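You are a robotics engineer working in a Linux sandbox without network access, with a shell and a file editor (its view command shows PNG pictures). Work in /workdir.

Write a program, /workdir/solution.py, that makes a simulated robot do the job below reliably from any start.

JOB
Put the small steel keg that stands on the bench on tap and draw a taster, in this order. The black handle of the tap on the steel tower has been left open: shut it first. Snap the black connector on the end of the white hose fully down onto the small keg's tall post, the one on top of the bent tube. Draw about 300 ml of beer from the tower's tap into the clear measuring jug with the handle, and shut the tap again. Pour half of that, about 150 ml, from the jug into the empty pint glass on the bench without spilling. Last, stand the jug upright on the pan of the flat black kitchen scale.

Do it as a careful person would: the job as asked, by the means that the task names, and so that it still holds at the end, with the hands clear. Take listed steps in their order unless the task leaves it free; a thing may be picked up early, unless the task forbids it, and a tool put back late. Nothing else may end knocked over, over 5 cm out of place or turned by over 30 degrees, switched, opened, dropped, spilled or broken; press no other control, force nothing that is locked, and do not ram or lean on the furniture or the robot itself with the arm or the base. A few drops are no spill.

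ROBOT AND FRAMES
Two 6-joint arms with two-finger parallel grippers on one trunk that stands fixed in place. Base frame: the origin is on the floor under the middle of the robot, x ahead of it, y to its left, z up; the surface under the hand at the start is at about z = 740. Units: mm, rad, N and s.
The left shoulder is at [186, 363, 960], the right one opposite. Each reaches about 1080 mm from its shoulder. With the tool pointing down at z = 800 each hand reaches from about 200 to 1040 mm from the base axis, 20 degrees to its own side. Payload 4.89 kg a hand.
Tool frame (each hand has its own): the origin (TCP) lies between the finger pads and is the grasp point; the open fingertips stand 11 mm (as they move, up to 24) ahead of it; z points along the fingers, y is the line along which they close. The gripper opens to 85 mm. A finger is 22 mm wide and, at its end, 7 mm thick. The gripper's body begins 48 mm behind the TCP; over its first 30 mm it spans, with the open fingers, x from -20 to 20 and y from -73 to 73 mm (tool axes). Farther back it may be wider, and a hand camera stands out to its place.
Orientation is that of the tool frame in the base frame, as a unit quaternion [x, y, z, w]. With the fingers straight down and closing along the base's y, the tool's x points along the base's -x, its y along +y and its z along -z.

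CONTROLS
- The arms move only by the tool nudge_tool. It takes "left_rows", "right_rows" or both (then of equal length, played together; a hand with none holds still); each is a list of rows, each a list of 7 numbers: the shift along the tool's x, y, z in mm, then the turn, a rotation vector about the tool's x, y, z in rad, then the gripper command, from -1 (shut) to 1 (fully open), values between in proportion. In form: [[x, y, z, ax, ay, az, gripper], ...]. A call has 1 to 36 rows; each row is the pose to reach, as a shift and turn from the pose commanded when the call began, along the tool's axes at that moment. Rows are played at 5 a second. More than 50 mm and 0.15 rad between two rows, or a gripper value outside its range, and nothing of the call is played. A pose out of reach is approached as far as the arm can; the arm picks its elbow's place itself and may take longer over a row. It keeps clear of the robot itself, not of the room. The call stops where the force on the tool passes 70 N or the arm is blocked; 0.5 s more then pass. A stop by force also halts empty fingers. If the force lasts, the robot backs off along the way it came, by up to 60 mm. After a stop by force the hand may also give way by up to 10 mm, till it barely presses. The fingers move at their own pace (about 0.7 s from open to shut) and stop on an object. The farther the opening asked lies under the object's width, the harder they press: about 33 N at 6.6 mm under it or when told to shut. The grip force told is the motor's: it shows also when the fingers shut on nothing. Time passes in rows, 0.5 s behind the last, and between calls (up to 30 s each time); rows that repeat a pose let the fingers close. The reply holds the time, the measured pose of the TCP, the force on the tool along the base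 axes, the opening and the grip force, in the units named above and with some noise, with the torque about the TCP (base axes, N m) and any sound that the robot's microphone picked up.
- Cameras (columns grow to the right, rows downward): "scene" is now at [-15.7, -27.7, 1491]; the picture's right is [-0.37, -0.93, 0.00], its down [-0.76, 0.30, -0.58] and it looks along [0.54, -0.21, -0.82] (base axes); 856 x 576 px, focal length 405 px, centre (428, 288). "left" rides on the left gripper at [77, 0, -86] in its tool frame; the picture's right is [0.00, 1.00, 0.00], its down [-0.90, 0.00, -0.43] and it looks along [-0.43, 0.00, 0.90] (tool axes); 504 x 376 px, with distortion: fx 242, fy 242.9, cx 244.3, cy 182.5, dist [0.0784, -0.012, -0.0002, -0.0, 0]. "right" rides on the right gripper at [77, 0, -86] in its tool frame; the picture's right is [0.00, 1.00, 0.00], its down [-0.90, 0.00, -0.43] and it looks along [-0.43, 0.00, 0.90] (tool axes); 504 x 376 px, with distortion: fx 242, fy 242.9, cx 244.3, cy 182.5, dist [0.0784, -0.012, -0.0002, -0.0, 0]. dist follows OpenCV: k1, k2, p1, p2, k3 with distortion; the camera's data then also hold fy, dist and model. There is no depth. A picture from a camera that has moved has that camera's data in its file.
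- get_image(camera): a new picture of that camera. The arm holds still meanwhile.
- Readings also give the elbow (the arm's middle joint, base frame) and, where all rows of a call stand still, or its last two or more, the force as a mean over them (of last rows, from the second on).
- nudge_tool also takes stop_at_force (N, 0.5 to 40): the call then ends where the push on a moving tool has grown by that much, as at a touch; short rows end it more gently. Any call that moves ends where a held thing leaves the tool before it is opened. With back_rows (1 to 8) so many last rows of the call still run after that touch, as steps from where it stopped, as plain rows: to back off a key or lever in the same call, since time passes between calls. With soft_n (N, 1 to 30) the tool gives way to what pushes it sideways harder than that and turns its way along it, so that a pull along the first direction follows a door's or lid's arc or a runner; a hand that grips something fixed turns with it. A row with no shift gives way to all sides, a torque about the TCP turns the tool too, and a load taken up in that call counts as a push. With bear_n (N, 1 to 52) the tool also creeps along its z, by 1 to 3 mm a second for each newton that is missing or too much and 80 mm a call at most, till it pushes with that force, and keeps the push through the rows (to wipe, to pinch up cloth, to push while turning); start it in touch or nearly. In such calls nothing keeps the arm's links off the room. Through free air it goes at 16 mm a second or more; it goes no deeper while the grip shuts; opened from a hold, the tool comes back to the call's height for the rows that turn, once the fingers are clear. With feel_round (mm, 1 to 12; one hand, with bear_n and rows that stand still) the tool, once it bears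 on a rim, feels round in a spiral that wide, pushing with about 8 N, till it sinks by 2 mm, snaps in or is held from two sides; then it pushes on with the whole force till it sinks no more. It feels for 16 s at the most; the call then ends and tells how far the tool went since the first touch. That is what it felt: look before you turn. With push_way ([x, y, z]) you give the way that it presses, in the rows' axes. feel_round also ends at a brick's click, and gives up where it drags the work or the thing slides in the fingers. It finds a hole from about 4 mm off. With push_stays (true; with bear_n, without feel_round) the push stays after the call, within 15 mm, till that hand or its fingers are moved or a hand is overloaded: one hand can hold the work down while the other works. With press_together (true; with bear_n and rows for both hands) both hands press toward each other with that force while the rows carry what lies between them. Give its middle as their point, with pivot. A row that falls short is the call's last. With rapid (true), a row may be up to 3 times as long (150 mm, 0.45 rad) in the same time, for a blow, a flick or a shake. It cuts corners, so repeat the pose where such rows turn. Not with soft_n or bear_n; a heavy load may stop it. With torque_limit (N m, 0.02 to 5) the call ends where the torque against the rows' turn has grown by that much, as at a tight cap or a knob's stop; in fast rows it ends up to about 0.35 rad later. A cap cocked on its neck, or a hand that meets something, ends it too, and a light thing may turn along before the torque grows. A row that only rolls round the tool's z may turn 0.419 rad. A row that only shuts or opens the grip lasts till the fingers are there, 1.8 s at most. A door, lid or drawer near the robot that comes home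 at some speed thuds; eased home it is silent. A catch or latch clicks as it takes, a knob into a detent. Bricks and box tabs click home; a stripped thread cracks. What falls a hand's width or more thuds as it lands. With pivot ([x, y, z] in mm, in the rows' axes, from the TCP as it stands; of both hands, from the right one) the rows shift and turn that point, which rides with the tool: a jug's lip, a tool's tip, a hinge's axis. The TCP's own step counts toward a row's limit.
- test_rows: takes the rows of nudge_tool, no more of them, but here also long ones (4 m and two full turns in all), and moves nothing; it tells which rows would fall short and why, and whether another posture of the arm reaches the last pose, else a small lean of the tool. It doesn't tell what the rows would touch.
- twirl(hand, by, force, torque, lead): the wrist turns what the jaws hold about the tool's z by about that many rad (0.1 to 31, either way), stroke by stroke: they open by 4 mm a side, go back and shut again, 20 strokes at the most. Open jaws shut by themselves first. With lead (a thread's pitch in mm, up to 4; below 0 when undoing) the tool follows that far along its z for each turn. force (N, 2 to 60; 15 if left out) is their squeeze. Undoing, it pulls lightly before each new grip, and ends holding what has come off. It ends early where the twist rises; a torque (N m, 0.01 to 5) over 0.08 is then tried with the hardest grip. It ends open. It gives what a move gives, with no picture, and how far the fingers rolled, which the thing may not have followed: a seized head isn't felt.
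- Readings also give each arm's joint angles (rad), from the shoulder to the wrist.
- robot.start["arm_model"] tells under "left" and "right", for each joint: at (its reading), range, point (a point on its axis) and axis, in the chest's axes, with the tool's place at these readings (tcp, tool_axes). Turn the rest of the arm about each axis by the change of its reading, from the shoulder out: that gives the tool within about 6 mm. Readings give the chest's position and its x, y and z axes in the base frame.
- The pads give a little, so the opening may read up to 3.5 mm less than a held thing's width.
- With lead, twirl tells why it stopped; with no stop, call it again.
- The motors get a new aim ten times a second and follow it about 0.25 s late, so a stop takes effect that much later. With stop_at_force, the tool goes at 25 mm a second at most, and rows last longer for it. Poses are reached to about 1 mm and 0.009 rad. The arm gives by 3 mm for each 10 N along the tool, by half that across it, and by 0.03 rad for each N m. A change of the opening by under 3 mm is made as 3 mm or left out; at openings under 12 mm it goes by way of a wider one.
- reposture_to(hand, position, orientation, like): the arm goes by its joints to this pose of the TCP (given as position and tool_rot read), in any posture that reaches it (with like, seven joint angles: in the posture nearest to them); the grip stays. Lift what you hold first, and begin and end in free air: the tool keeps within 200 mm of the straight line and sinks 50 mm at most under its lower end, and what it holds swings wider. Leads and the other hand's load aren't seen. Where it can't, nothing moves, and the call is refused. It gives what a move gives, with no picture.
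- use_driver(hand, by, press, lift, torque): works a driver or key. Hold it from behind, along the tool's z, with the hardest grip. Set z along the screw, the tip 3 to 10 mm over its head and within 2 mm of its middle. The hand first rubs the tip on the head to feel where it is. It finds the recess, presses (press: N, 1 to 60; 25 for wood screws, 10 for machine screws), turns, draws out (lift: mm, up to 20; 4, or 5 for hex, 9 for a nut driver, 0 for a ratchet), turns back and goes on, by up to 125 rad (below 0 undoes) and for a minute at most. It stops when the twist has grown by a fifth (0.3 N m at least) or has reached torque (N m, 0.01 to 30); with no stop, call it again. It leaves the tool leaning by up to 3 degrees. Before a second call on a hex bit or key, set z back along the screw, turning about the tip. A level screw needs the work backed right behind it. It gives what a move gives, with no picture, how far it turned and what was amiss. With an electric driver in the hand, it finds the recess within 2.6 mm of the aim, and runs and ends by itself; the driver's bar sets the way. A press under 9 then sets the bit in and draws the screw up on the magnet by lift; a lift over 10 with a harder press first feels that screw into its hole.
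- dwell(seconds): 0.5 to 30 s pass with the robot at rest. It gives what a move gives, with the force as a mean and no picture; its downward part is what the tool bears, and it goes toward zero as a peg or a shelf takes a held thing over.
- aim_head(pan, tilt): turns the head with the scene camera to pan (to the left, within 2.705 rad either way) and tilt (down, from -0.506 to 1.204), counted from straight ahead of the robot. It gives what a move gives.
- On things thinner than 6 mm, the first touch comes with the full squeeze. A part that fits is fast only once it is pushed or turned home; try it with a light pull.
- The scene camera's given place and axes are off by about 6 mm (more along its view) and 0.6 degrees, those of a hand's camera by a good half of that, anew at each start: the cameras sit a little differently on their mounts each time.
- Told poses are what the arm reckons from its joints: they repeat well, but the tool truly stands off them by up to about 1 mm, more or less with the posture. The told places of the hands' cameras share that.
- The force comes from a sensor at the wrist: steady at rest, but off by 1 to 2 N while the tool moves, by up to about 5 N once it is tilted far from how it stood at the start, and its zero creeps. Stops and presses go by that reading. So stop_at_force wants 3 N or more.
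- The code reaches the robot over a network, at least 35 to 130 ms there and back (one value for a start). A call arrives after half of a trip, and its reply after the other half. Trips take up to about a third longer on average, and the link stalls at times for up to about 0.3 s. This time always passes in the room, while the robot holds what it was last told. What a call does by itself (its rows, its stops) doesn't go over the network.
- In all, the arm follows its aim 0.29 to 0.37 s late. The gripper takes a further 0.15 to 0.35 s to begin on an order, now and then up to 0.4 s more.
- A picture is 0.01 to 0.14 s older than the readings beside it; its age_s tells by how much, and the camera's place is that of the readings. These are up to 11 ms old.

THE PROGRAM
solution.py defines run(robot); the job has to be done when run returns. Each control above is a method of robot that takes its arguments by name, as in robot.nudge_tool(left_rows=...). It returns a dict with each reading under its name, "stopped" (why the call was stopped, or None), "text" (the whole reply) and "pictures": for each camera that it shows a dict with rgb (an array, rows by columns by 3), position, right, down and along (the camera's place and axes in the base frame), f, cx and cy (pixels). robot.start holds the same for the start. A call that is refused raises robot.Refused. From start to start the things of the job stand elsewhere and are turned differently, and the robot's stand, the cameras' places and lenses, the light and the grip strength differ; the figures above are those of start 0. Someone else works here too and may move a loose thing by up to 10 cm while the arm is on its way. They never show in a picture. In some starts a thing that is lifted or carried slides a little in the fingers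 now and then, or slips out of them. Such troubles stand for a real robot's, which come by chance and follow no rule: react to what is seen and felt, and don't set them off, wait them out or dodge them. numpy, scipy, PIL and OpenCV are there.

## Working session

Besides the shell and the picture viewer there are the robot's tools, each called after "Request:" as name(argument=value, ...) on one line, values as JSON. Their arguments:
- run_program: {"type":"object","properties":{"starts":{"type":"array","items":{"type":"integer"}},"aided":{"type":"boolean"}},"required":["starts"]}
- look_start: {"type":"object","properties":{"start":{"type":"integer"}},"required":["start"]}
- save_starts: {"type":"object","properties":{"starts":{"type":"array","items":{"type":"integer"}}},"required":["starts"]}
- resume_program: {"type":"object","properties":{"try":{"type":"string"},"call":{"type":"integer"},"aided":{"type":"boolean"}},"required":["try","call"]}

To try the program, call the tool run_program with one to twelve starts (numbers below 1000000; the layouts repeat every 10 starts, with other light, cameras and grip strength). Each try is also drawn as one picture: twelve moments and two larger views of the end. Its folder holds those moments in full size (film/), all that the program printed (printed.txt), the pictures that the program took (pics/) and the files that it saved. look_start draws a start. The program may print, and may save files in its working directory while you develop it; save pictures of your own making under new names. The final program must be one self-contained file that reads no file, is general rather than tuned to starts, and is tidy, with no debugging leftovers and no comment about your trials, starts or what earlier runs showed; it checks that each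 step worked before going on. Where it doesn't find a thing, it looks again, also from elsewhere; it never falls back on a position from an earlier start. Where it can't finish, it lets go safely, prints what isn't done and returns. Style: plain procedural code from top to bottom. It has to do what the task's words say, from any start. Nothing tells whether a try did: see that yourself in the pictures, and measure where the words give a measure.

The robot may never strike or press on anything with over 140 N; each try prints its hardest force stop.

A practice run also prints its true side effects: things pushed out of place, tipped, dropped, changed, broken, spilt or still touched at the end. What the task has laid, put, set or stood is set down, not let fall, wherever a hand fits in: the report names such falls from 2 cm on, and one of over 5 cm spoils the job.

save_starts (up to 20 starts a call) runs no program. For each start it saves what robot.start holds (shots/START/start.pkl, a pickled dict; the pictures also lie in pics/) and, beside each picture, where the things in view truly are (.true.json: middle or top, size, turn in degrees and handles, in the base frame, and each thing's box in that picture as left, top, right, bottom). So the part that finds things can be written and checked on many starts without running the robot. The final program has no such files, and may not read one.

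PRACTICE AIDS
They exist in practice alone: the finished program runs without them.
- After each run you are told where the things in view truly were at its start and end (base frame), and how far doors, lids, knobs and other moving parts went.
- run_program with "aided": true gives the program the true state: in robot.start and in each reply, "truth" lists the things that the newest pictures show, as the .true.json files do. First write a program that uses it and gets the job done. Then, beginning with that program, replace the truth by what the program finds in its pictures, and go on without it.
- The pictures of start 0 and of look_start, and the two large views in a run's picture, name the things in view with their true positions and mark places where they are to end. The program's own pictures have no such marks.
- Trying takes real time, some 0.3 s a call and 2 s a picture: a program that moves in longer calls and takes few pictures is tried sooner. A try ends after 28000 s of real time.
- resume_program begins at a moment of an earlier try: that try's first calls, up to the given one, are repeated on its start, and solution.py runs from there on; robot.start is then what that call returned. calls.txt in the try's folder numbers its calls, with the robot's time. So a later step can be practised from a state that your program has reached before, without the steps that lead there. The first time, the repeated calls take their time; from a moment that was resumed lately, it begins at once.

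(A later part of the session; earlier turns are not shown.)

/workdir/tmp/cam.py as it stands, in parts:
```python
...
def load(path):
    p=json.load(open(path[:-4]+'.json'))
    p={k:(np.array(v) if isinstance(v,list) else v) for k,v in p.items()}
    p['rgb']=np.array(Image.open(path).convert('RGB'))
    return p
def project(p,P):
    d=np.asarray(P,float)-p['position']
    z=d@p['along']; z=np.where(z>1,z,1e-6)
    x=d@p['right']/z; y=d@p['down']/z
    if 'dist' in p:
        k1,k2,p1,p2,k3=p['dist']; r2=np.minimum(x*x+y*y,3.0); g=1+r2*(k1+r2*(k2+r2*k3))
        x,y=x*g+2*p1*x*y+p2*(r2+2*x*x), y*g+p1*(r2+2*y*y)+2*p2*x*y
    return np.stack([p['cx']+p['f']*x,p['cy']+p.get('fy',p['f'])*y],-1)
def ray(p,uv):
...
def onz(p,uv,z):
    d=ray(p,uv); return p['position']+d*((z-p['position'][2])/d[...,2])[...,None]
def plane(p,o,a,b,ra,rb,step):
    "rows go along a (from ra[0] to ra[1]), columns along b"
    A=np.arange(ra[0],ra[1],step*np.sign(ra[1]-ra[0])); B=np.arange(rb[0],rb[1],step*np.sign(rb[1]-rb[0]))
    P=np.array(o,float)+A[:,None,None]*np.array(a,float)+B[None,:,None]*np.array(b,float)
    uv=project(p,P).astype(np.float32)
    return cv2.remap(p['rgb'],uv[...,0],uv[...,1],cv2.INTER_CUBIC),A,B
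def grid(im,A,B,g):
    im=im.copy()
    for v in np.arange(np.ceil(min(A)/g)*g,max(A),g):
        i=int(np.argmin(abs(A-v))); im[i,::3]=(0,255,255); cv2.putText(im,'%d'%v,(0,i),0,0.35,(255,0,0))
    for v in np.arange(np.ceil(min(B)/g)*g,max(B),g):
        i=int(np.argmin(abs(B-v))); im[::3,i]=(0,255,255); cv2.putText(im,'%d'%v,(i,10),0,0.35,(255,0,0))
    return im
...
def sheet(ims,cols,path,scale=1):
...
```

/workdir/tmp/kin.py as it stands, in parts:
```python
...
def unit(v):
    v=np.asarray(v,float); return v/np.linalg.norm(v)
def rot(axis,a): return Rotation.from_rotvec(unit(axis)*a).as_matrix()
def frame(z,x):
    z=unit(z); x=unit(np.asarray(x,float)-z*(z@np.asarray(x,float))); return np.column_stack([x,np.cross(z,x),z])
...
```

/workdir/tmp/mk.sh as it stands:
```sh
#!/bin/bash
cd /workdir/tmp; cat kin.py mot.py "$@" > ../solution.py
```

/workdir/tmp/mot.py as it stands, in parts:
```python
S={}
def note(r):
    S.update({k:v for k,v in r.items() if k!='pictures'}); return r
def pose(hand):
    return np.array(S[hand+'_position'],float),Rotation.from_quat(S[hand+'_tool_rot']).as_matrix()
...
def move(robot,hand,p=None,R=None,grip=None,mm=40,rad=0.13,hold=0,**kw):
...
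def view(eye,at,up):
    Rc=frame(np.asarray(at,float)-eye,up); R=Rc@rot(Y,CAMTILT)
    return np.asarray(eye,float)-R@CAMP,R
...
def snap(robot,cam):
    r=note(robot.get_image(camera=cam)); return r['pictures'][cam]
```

View /workdir/tmp/v.png

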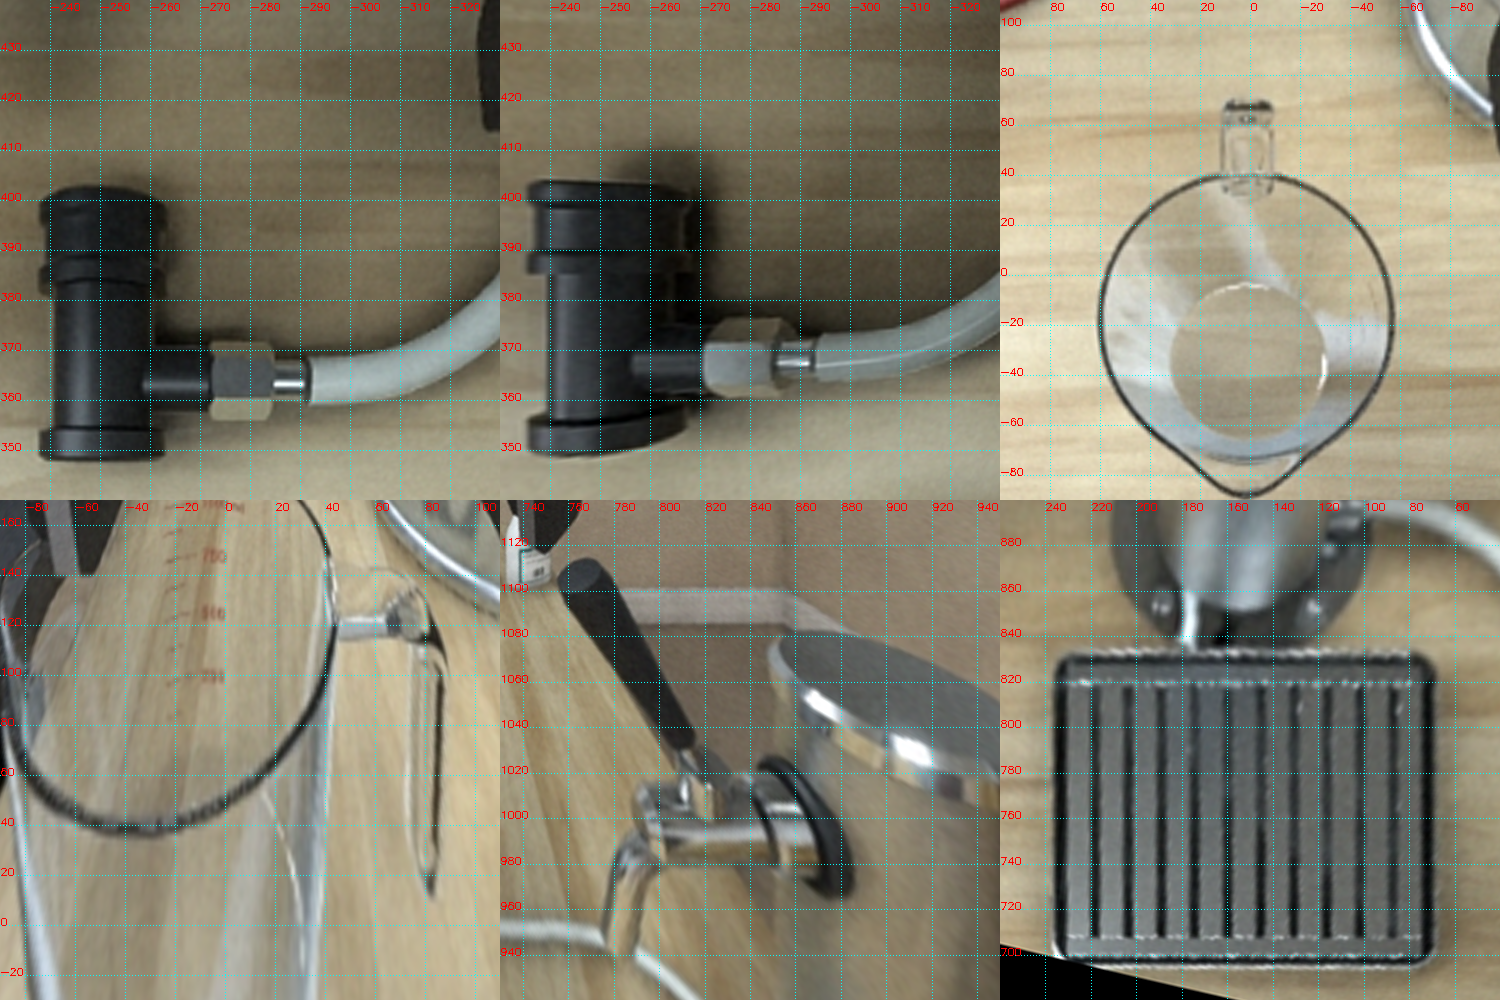

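```bash
cd /workdir/tmp; cat > cal.py <<'E'
from cam import *
from kin import *
from scipy.optimize import least_squares
def fixed(p,m):
    A=np.column_stack([p['right'],p['down'],p['along']]); B=A@Rotation.from_rotvec(m[3:]/500).as_matrix()
    return dict(p,position=p['position']+A@m[:3],right=B[:,0],down=B[:,1],along=B[:,2])
def feats(p):
    g=cv2.cvtColor(p['rgb'],cv2.COLOR_RGB2GRAY); g=cv2.resize(g,None,fx=2,fy=2,interpolation=cv2.INTER_CUBIC)
    mask=np.full(g.shape,255,np.uint8); mask[420:]=0
    k,d=cv2.SIFT_create(contrastThreshold=0.008,edgeThreshold=12,enable_precise_upscale=True).detectAndCompute(g,mask)
    return (np.array([q.pt for q in k])-0.5)/2,d
def gap(pa,ua,pb,ub):
    a,b=ray(pa,ua),ray(pb,ub); n=np.cross(a,b); s=np.linalg.norm(n,axis=1); w=pb['position']-pa['position']
    ta=np.einsum('ij,ij->i',np.cross(w,b),n)/s**2; tb=np.einsum('ij,ij->i',np.cross(w,a),n)/s**2
    return (n@w)/s/np.hypot(ta,tb)*242, pa['position']+a*ta[:,None], ta
def calib(ps):
    F=[feats(p) for p in ps]; M=[]
    for i in range(len(ps)):
        for j in range(i):
            m=[a for a,b in cv2.BFMatcher().knnMatch(F[i][1],F[j][1],k=2) if a.distance<0.8*b.distance]
            if not m: continue
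            ua=F[i][0][[a.queryIdx for a in m]]; ub=F[j][0][[a.trainIdx for a in m]]
            e,P,t=gap(ps[i],ua,ps[j],ub); ok=(abs(e)<8)&(t>80)&(t<1500)
            print(i,j,len(m),ok.sum(),end='; ')
            if ok.sum()>5: M.append((i,j,ua[ok],ub[ok]))
    def res(m):
        q=[fixed(p,m) for p in ps]
        return np.concatenate([gap(q[i],ua,q[j],ub)[0] for i,j,ua,ub in M]+[m/3*0.3])
    m=np.zeros(6)
    for s in (3,1,0.4): r=least_squares(res,m,loss='cauchy',f_scale=s); m=r.x
    q=[fixed(p,m) for p in ps]
    z=np.concatenate([gap(q[i],ua,q[j],ub)[1][:,2] for i,j,ua,ub in M]); z=z[abs(z-740)<10]
    print('\n',m.round(2),'med res',np.median(abs(res(m))),np.median(abs(res(m*0))),'bench',np.median(z),len(z),'sd',np.sqrt(np.diag(np.linalg.inv(r.jac.T@r.jac))).round(2)*0.3)
    return m
if __name__=='__main__':
    import glob
    for h in ('right','left'):
        ps=[load(f) for f in sorted(glob.glob(f'../runs/002_start1/pics/*_{h}.png'))[1:]]
        m=calib(ps); np.save(f'm_{h}.npy',m)
        calib(ps[:3])
E
time python3 cal.py
```

```text
1 0 137 78; 2 0 76 8; 2 1 63 9; 3 0 206 35; 3 1 220 51; 3 2 161 1; 4 0 168 9; 4 1 228 7; 4 2 149 0; 4 3 200 64; 5 0 153 10; 5 1 195 5; 5 2 182 5; 5 3 168 15; 5 4 185 42; 
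 [ 1.5   2.44 -2.73  2.97  1.39  1.24] med res 0.8238063971212704 1.4390444764683612 bench 741.1326493915467 100 sd [0.276 0.357 0.561 0.315 0.366 0.519]
1 0 137 78; 2 0 76 8; 2 1 63 9; 
 [ 2.34  2.5   1.94  2.77 -0.91 18.58] med res 0.31759996418957576 0.6758661972093795 bench 738.3397467259244 44 sd [0.885 2.424 3.741 1.347 0.639 2.823]
1 0 132 7; 2 0 93 0; 2 1 125 5; 3 0 96 0; 3 1 122 6; 3 2 154 48; 4 0 132 0; 4 1 146 1; 4 2 191 44; 4 3 238 105; 
 [ -3.   -15.74   1.13  -5.65   3.74  -1.94] med res 1.1475613689736526 1.161763143671684 bench 737.0438192475274 50 sd [0.942 2.523 1.566 1.353 1.173 1.053]
1 0 132 7; 2 0 93 0; 2 1 125 5; 
 [ 1.88 -0.95 -0.04  0.94  1.45  0.2 ] med res 0.18753950131957417 0.31611033871543054 bench 739.1566438670229 1 sd [2.7   3.084 2.979 3.126 2.955 3.006]
real	0m9.897s
user	0m15.210s
sys	0m0.622s
```

```bash
cd /workdir/tmp; cat > cal2.py <<'E'
from cam import *
from kin import *
def fixed(p,m):
    A=np.column_stack([p['right'],p['down'],p['along']]); B=A@Rotation.from_rotvec(m[3:]/500).as_matrix()
    return dict(p,position=p['position']+A@m[:3],right=B[:,0],down=B[:,1],along=B[:,2])
def blur(a,s): return cv2.GaussianBlur(a,(0,0),s)
def sample(im,uv,border=0):
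    uv=uv.astype(np.float32); return cv2.remap(im,uv[...,0],uv[...,1],cv2.INTER_LINEAR,borderValue=border)
def woodmask(p):
    c=blur(p['rgb'].astype(np.float32),1.0)+4
    w=np.log(c[...,0]/c[...,2]); v=np.log(c[...,0]/c[...,1]); g=c.mean(2)
    top=np.s_[:210]; br=g[top]>0.7*np.median(g[top])
    m=(abs(w-np.median(w[top][br]))<0.22)&(abs(v-np.median(v[top][br]))<0.1)&(g>0.45*np.median(g[top]))
    m[212:]=0; m[:3]=0; m[:,:3]=0; m[:,-3:]=0
    return cv2.erode(m.astype(np.uint8),np.ones((7,7))).astype(np.float32)
def calib(ps,mid,half=200,verbose=True):
    a=np.arange(-half,half,1.0); G=np.dstack([*np.meshgrid(mid[0]+a,mid[1]+a,indexing='ij'),np.full((len(a),)*2,740.)])
    L=[np.log(p['rgb'].astype(np.float32).sum(2)+10) for p in ps]; W=[woodmask(p) for p in ps]
    m=np.zeros(6); pairs=[(i,j) for i in range(len(ps)) for j in range(i)]
    for s in (6,6,6,4,4,3,3,2,2,1.3,1.3,1.3,1.3):
        I=[];J=[];M=[]
        for p,l,w in zip(ps,L,W):
            q=fixed(p,m); uv=project(q,G); k=sample(w,uv); im=sample(l,uv)
            b=blur(im*k,s)/(blur(k,s)+1e-4)-blur(im*k,3*s)/(blur(k,3*s)+1e-4)
            ok=blur(k,s)>0.9; b=b/np.sqrt(blur(b*b*ok,25)/(blur(ok*1.0,25)+1e-4)+1e-6)
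            gx,gy=np.gradient(b); sub=np.s_[::3,::3]; u=uv[sub]
            base=onz(q,u,740.)
            D=[onz(fixed(p,m+0.2*e),u,740.)-base for e in np.eye(6)]
            J.append(np.stack([-(gx[sub]*d[...,0]+gy[sub]*d[...,1])/0.2 for d in D],-1)); I.append(b[sub]); M.append(ok[sub])
        r=np.concatenate([(I[i]-I[j])[M[i]&M[j]] for i,j in pairs]); A=np.concatenate([(J[i]-J[j])[M[i]&M[j]] for i,j in pairs])
        w=1/(1+(r/0.7)**2); H=A.T@(A*w[:,None])
        m=m-1.3*np.linalg.solve(H+np.eye(6)*2,A.T@(w*r)+2*m)
        if verbose: print(s,m.round(2),len(r),np.sqrt(np.mean(r*r)).round(3))
    return m
if __name__=='__main__':
    import glob
    ps=[load(f) for f in sorted(glob.glob(f'../runs/002_start1/pics/*_right.png'))[1:4]]
    m=calib(ps,[350,-290],150)
E
time python3 cal2.py
cat > e2.py <<'E'
def tapgrip(piv,ang,pitch=1.0,r=78):
    T=rot(-Y,ang); R=frame([np.cos(pitch),0,-np.sin(pitch)],-Z)
    return piv+T@(r*Z),T@R
def show(r,h):
    print(r['time_s'],'p',r[h+'_position'],'F',r[h+'_contact_force'],r.get(h+'_mean force'),'M',r[h+'_moment'],'w',r[h+'_width'],r[h+'_grip_force'],'stop',r['stopped'],[l for l in r['text'].split('\n') if not l.startswith(('left','right','chest','head','time'))])
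def run(robot):
    note(robot.start)
    np.set_printoptions(precision=3,suppress=True)
    for a in (-0.9,0,0.9):
        d=rot(Z,a)@X
        move(robot,'right',*view(np.array([340,-270,1000.])-60*d+[0,0,200*(a<0)],[340,-270,740],-d))
        move(robot,'right',*view(np.array([340,-270,1000.])-60*d,[340,-270,740],-d)); snap(robot,'right')
    move(robot,'right',*view(np.array([360,-250,900.]),[376,-250,750],-X)); snap(robot,'right')
    for a in (-0.9,0,0.9):
        d=rot(Z,a)@X
        move(robot,'left',*view(np.array([400,330,1100.])-60*d,[400,330,740],-d)); snap(robot,'left')
    piv=np.array([820,150,1023.])
    p,R=tapgrip(piv,np.radians(32))
    move(robot,'left',[560,200,1200],R)
    move(robot,'left',p-70*R[:,2],R,grip=0.3); snap(robot,'left')
    show(move(robot,'left',p,R),'left')
    show(move(robot,'left',p,R,grip=-1,hold=1),'left'); snap(robot,'left')
    for a in (24,16,8,2,0,-2):
        show(move(robot,'left',*tapgrip(piv,np.radians(a)),hold=2),'left')
    snap(robot,'left')
    show(move(robot,'left',grip=0.3),'left')
    p,R=pose('left'); move(robot,'left',p-70*R[:,2]); snap(robot,'left')
    move(robot,'left',[500,300,1250],frame(-Z,-X))
    snap(robot,'scene')
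E
./mk.sh e2.py
```

```text
6 [ 1.49 -0.43 -1.75 -0.38  0.59 -1.09] 4129 0.587
6 [ 2.08 -0.72 -2.32  0.14  0.87 -0.42] 4180 0.536
6 [ 2.31 -0.96 -2.56  0.2   0.96 -0.48] 4238 0.537
4 [ 2.02  0.31 -3.    1.51  0.98 -0.68] 4847 0.571
4 [ 1.88  0.53 -3.22  1.3   0.88 -0.55] 4896 0.551
3 [ 1.66  1.31 -3.47  1.91  1.02 -0.29] 5151 0.531
3 [ 1.53  1.59 -3.67  1.95  0.99 -0.22] 5217 0.515
2 [ 1.36  2.14 -3.67  2.49  1.27 -0.09] 5493 0.524
2 [ 1.28  2.33 -3.64  2.52  1.27 -0.04] 5496 0.509
1.3 [ 1.23  2.78 -3.56  3.23  1.3  -0.13] 5763 0.576
1.3 [ 1.17  2.92 -3.51  3.35  1.29 -0.08] 5792 0.565
1.3 [ 1.13  2.98 -3.45  3.37  1.3  -0.06] 5786 0.562
1.3 [ 1.09  3.01 -3.41  3.35  1.3  -0.05] 5781 0.561
real	0m1.782s
user	0m1.854s
sys	0m0.066s
```

Request:
run_program(starts=[1])

```text
start 1: the program ran to its end; ended at 43 s after 35 calls; force stops 0; side effects: none; picture: runs/003_start1/film.png
truly, at the start (base frame, mm): tap handle middle [788.0, 150.0, 1074.0], turned to 32.0 degrees (shut 0.0, open 32.0); small keg beer post middle [480.0, -70.0, 1194.0], turned to 0.0 degrees (shut 0.0, open 180.0); measuring jug middle [295.0, 171.0, 812.0], turned -3.0 degrees; pint glass middle [437.0, 501.0, 815.0], turned 180.0 degrees; kitchen scale pan top [358.0, -470.0, 758.0], turned -90.0 degrees; small keg gas post middle [516.0, -32.0, 1081.0], turned to 0.0 degrees (shut 0.0, open 180.0); small keg clamp middle [492.0, -45.0, 1057.0], turned -98.0 degrees; small keg clamp swing bolt middle [507.0, -91.0, 1057.0], turned to 0.1 degrees (shut 0.0, open 95.0); small keg clamp jaw middle [530.0, -48.0, 1057.0], turned to -0.2 degrees (shut 0.0, open 115.0); small keg clamp wing nut middle [538.0, -96.0, 1057.0], turned to 4.8 degrees (shut 0.0, open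 2520.0); small keg cap middle [508.0, -45.0, 983.0], turned 0.0 degrees
truly, at the end (base frame, mm): tap handle middle [820.0, 150.0, 1083.0], turned to -0.0 degrees (shut 0.0, open 32.0); small keg beer post middle [480.0, -70.0, 1194.0], turned to 0.0 degrees (shut 0.0, open 180.0); measuring jug middle [295.0, 171.0, 812.0], turned -3.0 degrees; pint glass middle [437.0, 501.0, 815.0], turned 180.0 degrees; kitchen scale pan top [358.0, -470.0, 758.0], turned -90.0 degrees; black beer disconnect collar middle [391.0, -251.0, 753.0], slid to -0.0 (shut 0.0, open 4.0); black beer disconnect middle [373.0, -265.0, 752.0], turned -90.0 degrees; spare clamp wing nut middle [476.0, -388.0, 750.0], turned to 42.2 degrees (shut 0.0, open 2520.0); spare clamp jaw middle [505.0, -427.0, 749.0], turned to -0.1 degrees (shut 0.0, open 115.0); spare clamp middle [540.0, -412.0, 749.0], turned 109.0 degrees; kitchen scale middle [340.0, -470.0, 749.0], turned -90.0 degrees; small keg middle [509.0, -45.0, 898.0], turned 0.0 degrees; beer line middle [641.0, -168.0, 747.0]; small keg cap middle [508.0, -45.0, 983.0], turned 0.0 degrees; white spare gasket middle [495.0, -550.0, 742.0], turned -90.0 degrees; small keg clamp swing bolt middle [507.0, -91.0, 1057.0], turned to 0.1 degrees (shut 0.0, open 95.0)
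truly, parts that move: tap handle turns from 0 (shut) to 32 (open) degrees: 32 at the start, -0 to 32 on the way, -0 at the end; small keg beer post turns from 0 (shut) to 180 (open) degrees: 0 at the start, 0 to 0 on the way, 0 at the end; small keg gas post turns from 0 (shut) to 180 (open) degrees: 0 at the start, 0 to 0 on the way, 0 at the end; small keg clamp swing bolt turns from 0 (shut) to 95 (open) degrees: 0.1 at the start, 0.1 to 0.1 on the way, 0.1 at the end; small keg clamp jaw turns from 0 (shut) to 115 (open) degrees: -0.2 at the start, -0.2 to -0.2 on the way, -0.2 at the end; small keg clamp wing nut turns from 0 (shut) to 2520 (open) degrees: 4.8 at the start, 4.8 to 4.8 on the way, 4.8 at the end; black beer disconnect collar slides from 0 (shut) to 4 (open) mm: -0 at the start, -0 to -0 on the way, -0 at the end; spare clamp wing nut turns from 0 (shut) to 2520 (open) degrees: 42.2 at the start, 42.2 to 42.2 on the way, 42.2 at the end
26.6 p [778.5, 150.6, 1089.6] F [-1.5, -1.0, -1.0] None M [0.09, -0.29, 0.26] w 55.3 0.0 stop None []
28.3 p [779.5, 149.7, 1089.1] F [-1.1, -0.6, -1.3] None M [-0.14, -0.3, -0.19] w 18.8 37.5 stop None []
29.9 p [788.9, 150.0, 1094.1] F [2.0, -1.9, -0.4] [2.03, -1.72, -0.97] M [0.16, -0.37, 0.47] w 18.8 37.9 stop None []
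31.5 p [798.1, 150.0, 1097.5] F [2.4, -1.0, -1.8] [2.4, -0.91, -2.11] M [0.2, -0.55, 0.36] w 18.8 37.8 stop None []
33.0 p [808.6, 150.1, 1100.0] F [-0.1, -0.5, -4.1] [0.28, -0.77, -2.86] M [0.18, -0.27, 0.08] w 18.8 37.8 stop None []
34.3 p [816.4, 149.7, 1100.7] F [-4.4, 0.3, -3.0] [-3.98, -0.46, -3.33] M [-0.13, 0.03, 0.0] w 18.8 37.8 stop None []
35.6 p [819.2, 149.9, 1100.6] F [-6.5, 0.4, -3.6] [-7.17, 0.21, -3.75] M [-0.22, 0.11, -0.03] w 18.8 38.0 stop None []
36.9 p [821.2, 149.8, 1100.7] F [-13.4, -1.3, -4.5] [-12.9, -1.08, -4.2] M [0.05, -0.12, 0.04] w 18.8 37.3 stop None []
39.0 p [821.2, 149.8, 1100.7] F [-0.8, 0.0, -0.8] [-0.96, -0.04, -1.24] M [0.01, -0.19, 0.06] w 55.7 0.0 stop None []
```

```bash
cd /workdir/tmp; python3 -c "
from cal2 import *
import glob
for h,mid in (('right',[340,-270]),('left',[400,330])):
    ps=[load(f) for f in sorted(glob.glob(f'../runs/003_start1/pics/*_{h}.png'))[1:]]
    m=calib(ps[:3],mid,220,False); print(m.round(2)); np.save(f'm_{h}.npy',m)
    if h=='right':
        print(calib(ps[:4],mid,220,False).round(2))
        im,A,B=plane(fixed(ps[3],m),[0,0,752.5],[1,0,0],[0,1,0],(420,340),(-230,-330),0.22); ims=[grid(im,A,B,10)]
    else: ims+=[p['rgb'] for p in ps[3:]]
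p=fixed(load('../runs/002_start1/pics/019_left.png'),m)
im,A,B=plane(p,[295,171,885],[np.cos(-.052),np.sin(-.052),0],[-np.sin(-.052),np.cos(.052),0],(90,-95),(100,-100),0.5); ims.append(grid(im,A,B,20))
sheet(ims,3,'v.png')
"
```

```text
[ 1.44  1.95 -2.04  0.62  1.07  0.16]
[ 1.5   3.8  -3.53  3.58  1.03  0.05]
[ 0.57  1.59 -4.02 -0.33 -1.83 -0.48]
```

View /workdir/tmp/v.png

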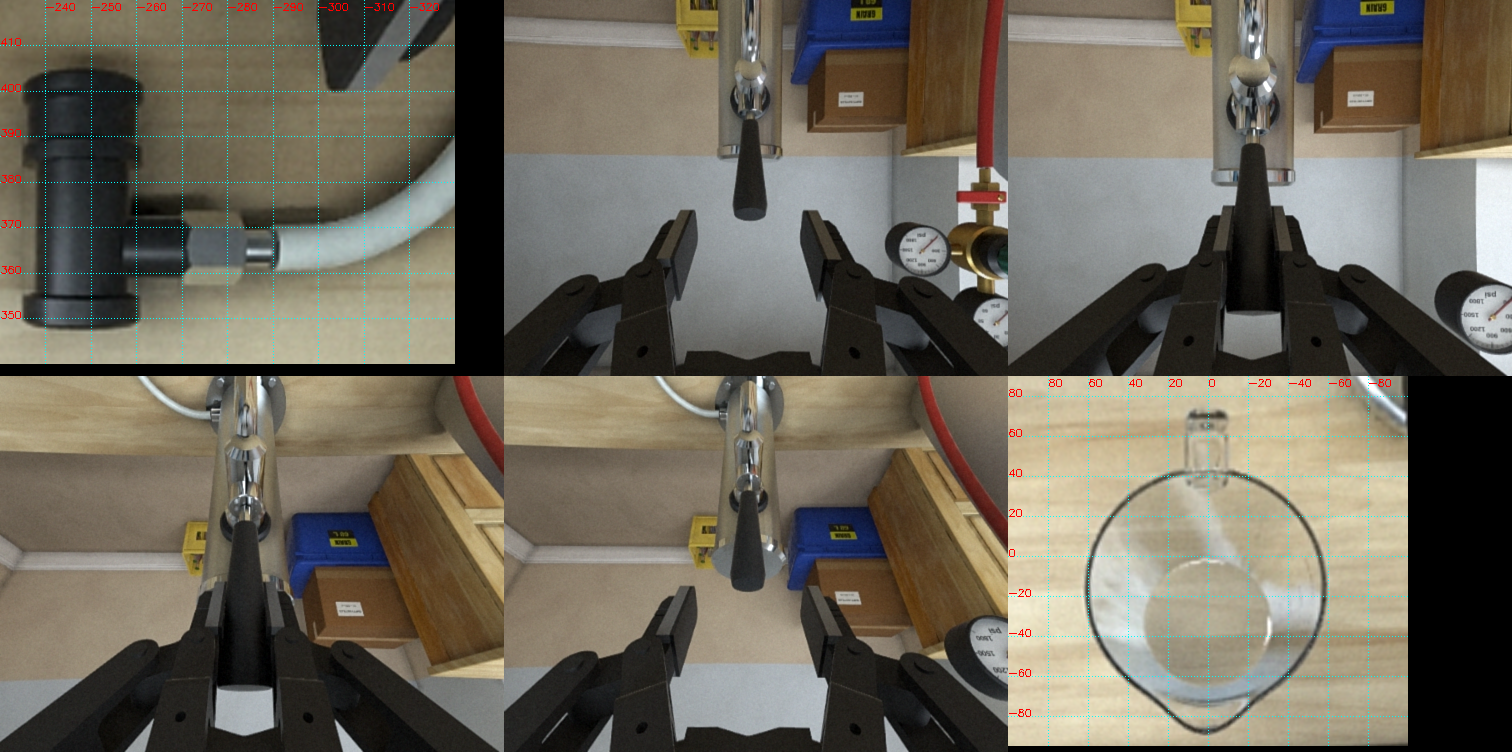

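```bash
cd /workdir/tmp; cat > com.py <<'E'
def tapgrip(piv,ang,pitch=1.0,r=78):
    T=rot(-Y,ang); R=frame([np.cos(pitch),0,-np.sin(pitch)],-Z)
    return piv+T@(r*Z),T@R
def show(r,h,tag=''):
    print(tag,r['time_s'],'p',r[h+'_position'],'F',r[h+'_contact_force'],r.get(h+'_mean force') or '','M',r[h+'_moment'],'w',r[h+'_width'],r[h+'_grip_force'],r['stopped'] or '',[l for l in r['text'].split('\n') if not l.startswith(('left_','right_','left joints','right joints','chest','head','time'))] or '')
def look(robot,cam):
    note(robot.dwell(seconds=0.5)); return snap(robot,cam)
np.set_printoptions(precision=3,suppress=True)
E
cat > e3.py <<'E'
def run(robot):
    note(robot.start)
    move(robot,'left',[400,200,1330],frame(-Z,-X))
    move(robot,'left',*view(np.array([400,60,1300.]),[478,-72,1215],Y-Z)); look(robot,'left')
    al=np.radians(30); R=frame([np.sin(al),0,-np.cos(al)],-X); p=np.array([381,-251,767.2])
    move(robot,'right',[330,-280,1300],frame(-Z,-X))
    move(robot,'right',p-100*R[:,2]+[0,0,100],R); print(S['right_joint angles'])
    move(robot,'right',p-60*R[:,2],R,hold=2); look(robot,'right')
    move(robot,'right',p-20*R[:,2],R,grip=0.0,hold=2); look(robot,'right')
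    show(move(robot,'right',p,R,mm=10,hold=2),'right','down'); look(robot,'right')
    show(move(robot,'right',p,R,grip=-1,hold=2),'right','shut'); look(robot,'right')
    mouth=R.T@(np.array([401.5,-251,752.5])-p); ax=R.T@X
    show(move(robot,'right',p+[0,0,60],R,hold=2),'right','lift'); look(robot,'right')
    u=unit([-0.23,-0.17,0.96]); top=np.array([483.7,-67.7,1180])+29*u
    C=frame(-u,-Y)@frame(X,-Y).T; R2=C@R
    show(move(robot,'right',[400,-280,1000],R,hold=2),'right','up'); look(robot,'scene')
    show(move(robot,'right',[430,-250,1270],R2,hold=2),'right','up'); look(robot,'scene'); print(S['right_joint angles'])
    show(move(robot,'right',top+45*u-R2@mouth,R2,hold=2),'right','over'); look(robot,'right')
    show(move(robot,'right',top+10*u-R2@mouth,R2,hold=2),'right','over'); look(robot,'right'); look(robot,'left'); look(robot,'scene'); print(S['right_joint angles'])
    for d in (0,-5,-10,-14,-18,-22,-26,-30):
        r=move(robot,'right',top+d*u-R2@mouth,R2,mm=2,hold=2); show(r,'right',d)
        p,R=pose('right'); print('   depth',(top-p-R@mouth)@u,'F',np.array(r['right_mean force'])@u)
        if np.array(r['right_mean force'])@u>35: break
    look(robot,'left'); look(robot,'right')
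    show(move(robot,'right',grip=0.2,hold=2),'right','open')
    p,R=pose('right'); move(robot,'right',p-60*R[:,2]); look(robot,'left'); look(robot,'right');look(robot,'scene')
E
./mk.sh com.py e3.py
```

```text
(no output)
```

Request:
run_program(starts=[1])

```text
start 1: the program ran to its end; ended at 52 s after 51 calls; force stops 0; side effects: none; picture: runs/004_start1/film.png
truly, at the start (base frame, mm): tap handle middle [788.0, 150.0, 1074.0], turned to 32.0 degrees (shut 0.0, open 32.0); small keg beer post middle [480.0, -70.0, 1194.0], turned to 0.0 degrees (shut 0.0, open 180.0); measuring jug middle [295.0, 171.0, 812.0], turned -3.0 degrees; pint glass middle [437.0, 501.0, 815.0], turned 180.0 degrees; kitchen scale pan top [358.0, -470.0, 758.0], turned -90.0 degrees; small keg gas post middle [516.0, -32.0, 1081.0], turned to 0.0 degrees (shut 0.0, open 180.0); small keg clamp middle [492.0, -45.0, 1057.0], turned -98.0 degrees; small keg clamp swing bolt middle [507.0, -91.0, 1057.0], turned to 0.1 degrees (shut 0.0, open 95.0); small keg clamp jaw middle [530.0, -48.0, 1057.0], turned to -0.2 degrees (shut 0.0, open 115.0); small keg clamp wing nut middle [538.0, -96.0, 1057.0], turned to 4.8 degrees (shut 0.0, open 2520.0); small keg cap middle [508.0, -45.0, 983.0], turned 0.0 degrees
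truly, at the end (base frame, mm): tap handle middle [788.0, 150.0, 1074.0], turned to 32.0 degrees (shut 0.0, open 32.0); small keg beer post middle [480.0, -70.0, 1194.0], turned to 0.0 degrees (shut 0.0, open 180.0); measuring jug middle [295.0, 171.0, 812.0], turned -3.0 degrees; pint glass middle [437.0, 501.0, 815.0], turned 180.0 degrees; kitchen scale pan top [358.0, -470.0, 758.0], turned -90.0 degrees; small keg gas post middle [516.0, -32.0, 1081.0], turned to 0.0 degrees (shut 0.0, open 180.0); small keg clamp washer middle [519.0, -93.0, 1057.0], slid to 0.1 (shut 0.0, open 10.0); small keg clamp swing bolt middle [507.0, -91.0, 1057.0], turned to 0.2 degrees (shut 0.0, open 95.0); small keg clamp wing nut middle [538.0, -96.0, 1057.0], turned to 5.0 degrees (shut 0.0, open 2520.0); small keg clamp jaw middle [530.0, -48.0, 1057.0], turned to -0.2 degrees (shut 0.0, open 115.0); small keg clamp middle [492.0, -45.0, 1057.0], turned -98.0 degrees; small keg cap middle [508.0, -45.0, 983.0], turned 0.0 degrees; small keg middle [509.0, -45.0, 898.0], turned 0.0 degrees
truly, parts that move: tap handle turns from 0 (shut) to 32 (open) degrees: 32 at the start, 32 to 32 on the way, 32 at the end; small keg beer post turns from 0 (shut) to 180 (open) degrees: 0 at the start, 0 to 0 on the way, 0 at the end; small keg gas post turns from 0 (shut) to 180 (open) degrees: 0 at the start, 0 to 0 on the way, 0 at the end; small keg clamp swing bolt turns from 0 (shut) to 95 (open) degrees: 0.1 at the start, 0.1 to 0.2 on the way, 0.2 at the end; small keg clamp jaw turns from 0 (shut) to 115 (open) degrees: -0.2 at the start, -0.2 to -0.2 on the way, -0.2 at the end; small keg clamp wing nut turns from 0 (shut) to 2520 (open) degrees: 4.8 at the start, 4.8 to 5 on the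 way, 5 at the end; black beer disconnect collar slides from 0 (shut) to 4 (open) mm: -0 at the start, -0 to -0 on the way, -0 at the end; spare clamp wing nut turns from 0 (shut) to 2520 (open) degrees: 42.2 at the start, 42.2 to 42.2 on the way, 42.2 at the end
[0.206, -0.632, 0.0, 2.698, 2.574, 1.677, 0.18]
short by 98.1 [ 335.5 -252.9  916. ]
short by 136.3 [ 335.4 -252.9  916.1]
short by 155.7 [ 335.4 -252.9  916.1]
down 16.6 p [335.4, -252.9, 916.1] F [0.0, 0.2, 0.2]  M [0.06, 0.0, 0.0] w 42.0 0.1  ["right hand out of reach, approached as far as the arm can: row 1 (row 1: the arm would meet the robot's body; short by 10.0 mm and 0.0 rad)"]
short by 155.7 [ 335.4 -252.9  916.1]
shut 19.3 p [335.4, -252.9, 916.1] F [0.0, 0.6, 0.1]  M [0.01, 0.0, -0.03] w 0.0 30.7  ["right hand out of reach, approached as far as the arm can: row 1 (row 1: the arm would meet the robot's body; short by 39.0 mm and 0.0 rad)"]
short by 99.9 [ 335.4 -252.9  916.1]
lift 21.4 p [335.4, -252.9, 916.1] F [0.2, 0.5, -0.1]  M [0.02, 0.01, -0.02] w 0.0 30.7  ["right hand out of reach, approached as far as the arm can: row 1 (row 1: the arm would meet the robot's body; short by 33.0 mm and 0.0 rad)"]
up 24.2 p [400.9, -279.0, 999.7] F [-0.4, 0.3, 0.2] [-0.25, 0.26, 0.45] M [0.02, -0.05, -0.03] w 0.0 31.0  
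up 28.8 p [430.4, -250.8, 1269.5] F [0.5, 0.0, 0.2] [-0.33, 0.1, 1.35] M [-0.13, 0.05, 0.06] w 0.0 30.6  
[0.026, 0.276, 0.0, 0.937, 0.391, 1.464, -0.129]
over 32.1 p [476.4, -83.2, 1274.3] F [0.5, -0.2, 0.5] [0.41, 0.41, 1.25] M [-0.13, 0.03, 0.05] w 0.0 30.9  
over 34.5 p [484.4, -77.3, 1240.7] F [0.7, 0.1, 0.5] [1.09, 0.3, -0.51] M [-0.14, 0.05, 0.1] w 0.0 30.4  
[0.295, 0.604, 0.0, 0.527, 0.356, 1.274, 0.061]
short by 4.1 [ 485.2  -77.2 1234.6]
0 40.4 p [485.2, -77.2, 1234.6] F [-0.6, -2.0, 13.4] [-0.62, -2.13, 13.25] M [-0.12, 0.12, 0.11] w 0.0 28.1  
   depth -4.139440154253059 F 13.202275177123886
short by 8.8 [ 485.4  -77.2 1234.3]
-5 42.5 p [485.4, -77.2, 1234.3] F [-6.1, -7.1, 38.4] [-6.16, -7.2, 38.48] M [-0.16, 0.55, 0.18] w 0.0 28.1  
   depth -3.911461740636148 F 39.51448238151691
open 47.3 p [486.4, -77.3, 1234.2] F [0.2, 0.1, 0.4] [0.14, 0.2, 1.42] M [-0.13, 0.03, 0.1] w 51.7 0.0  
short by 28.5 [ 517.9  -78.7 1249.3]
```

```bash
cd /workdir/tmp; cat > e3.py <<'E'
def run(robot):
    note(robot.start)
    move(robot,'left',[400,200,1330],frame(-Z,-X))
    move(robot,'left',*view(np.array([400,40,1250.]),[478,-72,1215],-Z)); look(robot,'left')
    al=np.radians(5); R=frame([np.sin(al),0,-np.cos(al)],-X); p=np.array([387,-251,766.2])
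    move(robot,'right',[360,-280,1300],frame(-Z,-X))
    move(robot,'right',p-100*R[:,2],R); print(S['right_joint angles'])
    move(robot,'right',p-60*R[:,2],R,hold=2); look(robot,'right')
    move(robot,'right',p-20*R[:,2],R,grip=0.0,hold=2); look(robot,'right')
    show(move(robot,'right',p,R,mm=10,hold=2),'right','down'); look(robot,'right')
    show(move(robot,'right',p,R,grip=-1,hold=2),'right','shut'); look(robot,'right')
    if S['right_width']<10: return
    mouth=R.T@(np.array([401.5,-251,752.5])-p); ax=R.T@X
    show(move(robot,'right',p+[0,0,60],R,hold=2),'right','lift'); look(robot,'right')
    u=unit([-0.23,-0.17,0.96]); top=np.array([483.7,-67.7,1180])+29*u
    C=frame(-u,rot(Z,-np.radians(50))@-Y)@frame(X,-Y).T; R2=C@R
    show(move(robot,'right',[420,-280,1000],R,hold=2),'right','up'); look(robot,'scene')
    show(move(robot,'right',[480,-230,1230],R2,hold=2),'right','up'); look(robot,'scene'); print(S['right_joint angles'])
    show(move(robot,'right',top+45*u-R2@mouth-50*R2[:,2],R2,hold=2),'right','over'); look(robot,'right')
    show(move(robot,'right',top+45*u-R2@mouth,R2,hold=2),'right','over'); look(robot,'right')
    show(move(robot,'right',top+10*u-R2@mouth,R2,hold=2),'right','over'); look(robot,'right'); look(robot,'left'); look(robot,'scene'); print(S['right_joint angles'])
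    for d in (0,-5,-10,-14,-18,-22,-26,-30):
        r=move(robot,'right',top+d*u-R2@mouth,R2,mm=2,hold=2); show(r,'right',d)
        p,R=pose('right'); print('   depth',(top-p-R@mouth)@u,'F',np.array(r['right_contact_force'])@u)
        if np.array(r['right_contact_force'])@u>35: break
    look(robot,'left'); look(robot,'right')
    show(move(robot,'right',grip=0.2,hold=2),'right','open')
    p,R=pose('right'); move(robot,'right',p-60*R[:,2]); look(robot,'left'); look(robot,'right');look(robot,'scene')
E
./mk.sh com.py e3.py
```

```text
(no output)
```

Request:
run_program(starts=[1])

```text
start 1: the program ran to its end; ended at 66 s after 60 calls; force stops 0; side effects: spilled 364 ml or g; something was spilt; picture: runs/005_start1/film.png
truly, at the start (base frame, mm): tap handle middle [788.0, 150.0, 1074.0], turned to 32.0 degrees (shut 0.0, open 32.0); small keg beer post middle [480.0, -70.0, 1194.0], turned to 0.0 degrees (shut 0.0, open 180.0); measuring jug middle [295.0, 171.0, 812.0], turned -3.0 degrees; pint glass middle [437.0, 501.0, 815.0], turned 180.0 degrees; kitchen scale pan top [358.0, -470.0, 758.0], turned -90.0 degrees; small keg gas post middle [516.0, -32.0, 1081.0], turned to 0.0 degrees (shut 0.0, open 180.0); small keg clamp middle [492.0, -45.0, 1057.0], turned -98.0 degrees; small keg clamp swing bolt middle [507.0, -91.0, 1057.0], turned to 0.1 degrees (shut 0.0, open 95.0); small keg clamp jaw middle [530.0, -48.0, 1057.0], turned to -0.2 degrees (shut 0.0, open 115.0); small keg clamp wing nut middle [538.0, -96.0, 1057.0], turned to 4.8 degrees (shut 0.0, open 2520.0); small keg cap middle [508.0, -45.0, 983.0], turned 0.0 degrees
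truly, at the end (base frame, mm): tap handle middle [788.0, 150.0, 1074.0], turned to 32.0 degrees (shut 0.0, open 32.0); small keg beer post middle [480.0, -70.0, 1194.0], turned to 0.0 degrees (shut 0.0, open 180.0); measuring jug middle [295.0, 171.0, 812.0], turned -3.0 degrees; pint glass middle [437.0, 501.0, 815.0], turned 180.0 degrees; kitchen scale pan top [358.0, -470.0, 758.0], turned -90.0 degrees; black beer disconnect middle [462.0, -80.0, 1213.0], turned -158.0 degrees; black beer disconnect collar middle [479.0, -72.0, 1200.0], slid to -0.0 (shut 0.0, open 4.0); small keg clamp wing nut middle [538.0, -96.0, 1057.0], turned to 5.4 degrees (shut 0.0, open 2520.0); small keg clamp washer middle [519.0, -93.0, 1057.0], slid to 0.1 (shut 0.0, open 10.0); small keg clamp swing bolt middle [507.0, -91.0, 1057.0], turned to 0.2 degrees (shut 0.0, open 95.0); small keg gas post middle [516.0, -32.0, 1081.0], turned to 0.0 degrees (shut 0.0, open 180.0); small keg clamp jaw middle [530.0, -48.0, 1057.0], turned to -0.2 degrees (shut 0.0, open 115.0); small keg clamp middle [492.0, -45.0, 1057.0], turned -98.0 degrees; small keg cap middle [508.0, -45.0, 983.0], turned 0.0 degrees; beer line middle [605.0, -82.0, 909.0]; small keg middle [509.0, -45.0, 898.0], turned 0.0 degrees
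truly, parts that move: tap handle turns from 0 (shut) to 32 (open) degrees: 32 at the start, 32 to 32 on the way, 32 at the end; small keg beer post turns from 0 (shut) to 180 (open) degrees: 0 at the start, 0 to 0 on the way, 0 at the end; small keg gas post turns from 0 (shut) to 180 (open) degrees: 0 at the start, 0 to 0 on the way, 0 at the end; small keg clamp swing bolt turns from 0 (shut) to 95 (open) degrees: 0.1 at the start, 0.1 to 0.2 on the way, 0.2 at the end; small keg clamp jaw turns from 0 (shut) to 115 (open) degrees: -0.2 at the start, -0.2 to -0.2 on the way, -0.2 at the end; small keg clamp wing nut turns from 0 (shut) to 2520 (open) degrees: 4.8 at the start, 4.8 to 5.4 on the way, 5.4 at the end; black beer disconnect collar slides from 0 (shut) to 4 (open) mm: -0 at the start, -0 to -0 on the way, -0 at the end; spare clamp wing nut turns from 0 (shut) to 2520 (open) degrees: 42.2 at the start, 42.2 to 42.2 on the way, 42.2 at the end
[0.112, -0.136, 0.0, 2.512, 2.456, 1.59, 0.112]
down 17.8 p [386.7, -250.9, 766.2] F [0.1, 0.2, -0.2] [0.2, 0.19, -0.18] M [-0.03, 0.01, 0.01] w 43.1 0.1  
shut 20.9 p [387.3, -251.5, 766.4] F [-0.1, -0.1, 0.0] [-0.01, -0.03, 0.21] M [-0.01, 0.01, -0.01] w 26.8 37.5  
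lift 23.6 p [386.9, -251.0, 825.5] F [-0.4, 0.5, -0.7] [-0.71, 0.22, -0.49] M [-0.04, -0.07, -0.03] w 26.8 37.1  
up 26.9 p [419.4, -279.3, 1000.6] F [-0.3, 0.0, -1.6] [-0.54, -0.18, -1.06] M [0.06, -0.04, 0.02] w 26.8 37.9  
up 31.8 p [482.0, -229.7, 1229.4] F [-1.4, 0.4, 0.9] [-1.69, 0.87, 1.69] M [-0.24, -0.18, -0.05] w 26.8 38.1  
[-0.234, 0.361, 0.0, 1.218, 0.141, 0.909, -0.209]
over 34.7 p [503.5, -132.5, 1269.7] F [-1.0, 1.1, 0.2] [-0.78, 1.6, 1.02] M [-0.2, -0.12, 0.08] w 26.8 37.5  
over 37.4 p [472.4, -93.1, 1265.8] F [-0.9, 0.6, 0.8] [-1.17, 0.81, 0.36] M [-0.23, -0.19, 0.05] w 26.8 37.8  
over 39.9 p [479.5, -87.4, 1231.8] F [-1.6, 0.5, 0.3] [-1.21, 0.72, -0.24] M [-0.19, -0.13, -0.02] w 26.8 38.0  
[0.017, 0.394, 0.0, 1.168, 0.162, 0.663, -0.157]
0 45.7 p [482.3, -85.6, 1223.7] F [-3.5, 0.2, 9.5] [-3.26, 0.3, 9.01] M [-0.08, -0.03, 0.02] w 26.8 37.9  
   depth -1.8170531327490536 F 9.874228056359112
-5 47.6 p [484.1, -84.4, 1215.7] F [-1.8, 1.1, 5.4] [-2.03, 0.92, 7.03] M [-0.12, -0.08, -0.01] w 26.8 37.7  
   depth 6.528366740064135 F 5.40182469042151
-10 49.1 p [484.1, -84.3, 1215.5] F [-2.1, 0.1, 17.1] [-2.09, -0.05, 16.85] M [-0.1, -0.11, 0.0] w 26.8 37.5  
   depth 6.715672240376204 F 16.85337357673183
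-14 51.0 p [485.2, -82.4, 1208.1] F [-3.3, 2.3, 13.7] [-3.2, 2.22, 13.56] M [-0.2, -0.21, -0.08] w 26.4 37.8  
   depth 14.56097539015632 F 13.49707444363312
-18 52.6 p [486.4, -81.2, 1203.0] F [-5.6, 4.0, 9.1] [-5.48, 3.91, 8.9] M [-0.28, -0.29, -0.05] w 26.4 38.0  
   depth 19.810823001670467 F 9.328155591812711
-22 54.1 p [487.2, -81.2, 1200.4] F [-5.6, 5.9, 7.4] [-5.78, 6.01, 7.09] M [-0.23, -0.19, 0.02] w 26.4 37.8  ['heard: snap']
   depth 22.462610035983573 F 7.3764706408287815
-26 55.6 p [487.4, -81.3, 1200.1] F [-5.6, 7.4, 20.1] [-5.76, 7.36, 20.23] M [-0.13, -0.06, 0.01] w 26.4 37.8  
   depth 22.63218634868601 F 19.293229341542432
-30 57.5 p [492.0, -82.1, 1190.7] F [-2.1, 1.3, 7.1] [-3.18, 2.31, 15.15] M [0.0, 0.03, -0.34] w 25.6 38.1  
   depth 32.73908262978007 F 7.065997996452309
open 61.6 p [492.6, -83.1, 1189.3] F [-1.5, 0.7, 1.5] [-1.28, 1.49, 1.84] M [-0.22, -0.1, -0.02] w 51.1 0.0
```

```bash
cd /workdir/tmp; ls ../runs/005_start1/pics/*.png | xargs -n1 basename | tr '\n' ' '; python3 -c "
from cam import *
import glob
fs=sorted(glob.glob('../runs/005_start1/pics/*.png'))[3:]
h=[f for f in fs if 'scene' not in f]
sheet([load(h[i])['rgb'] for i in (0,1,4,6,7,8,9,12)]+[load(fs[-1])['rgb'][50:426,200:704]],3,'v.png')"
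```

```text
000_left.png 000_right.png 000_scene.png 005_left.png 011_right.png 014_right.png 018_right.png 021_right.png 025_right.png 028_scene.png 031_scene.png 034_right.png 038_right.png 041_right.png 043_left.png 045_scene.png 057_left.png 059_right.png 064_left.png 066_right.png 068_scene.png 
```

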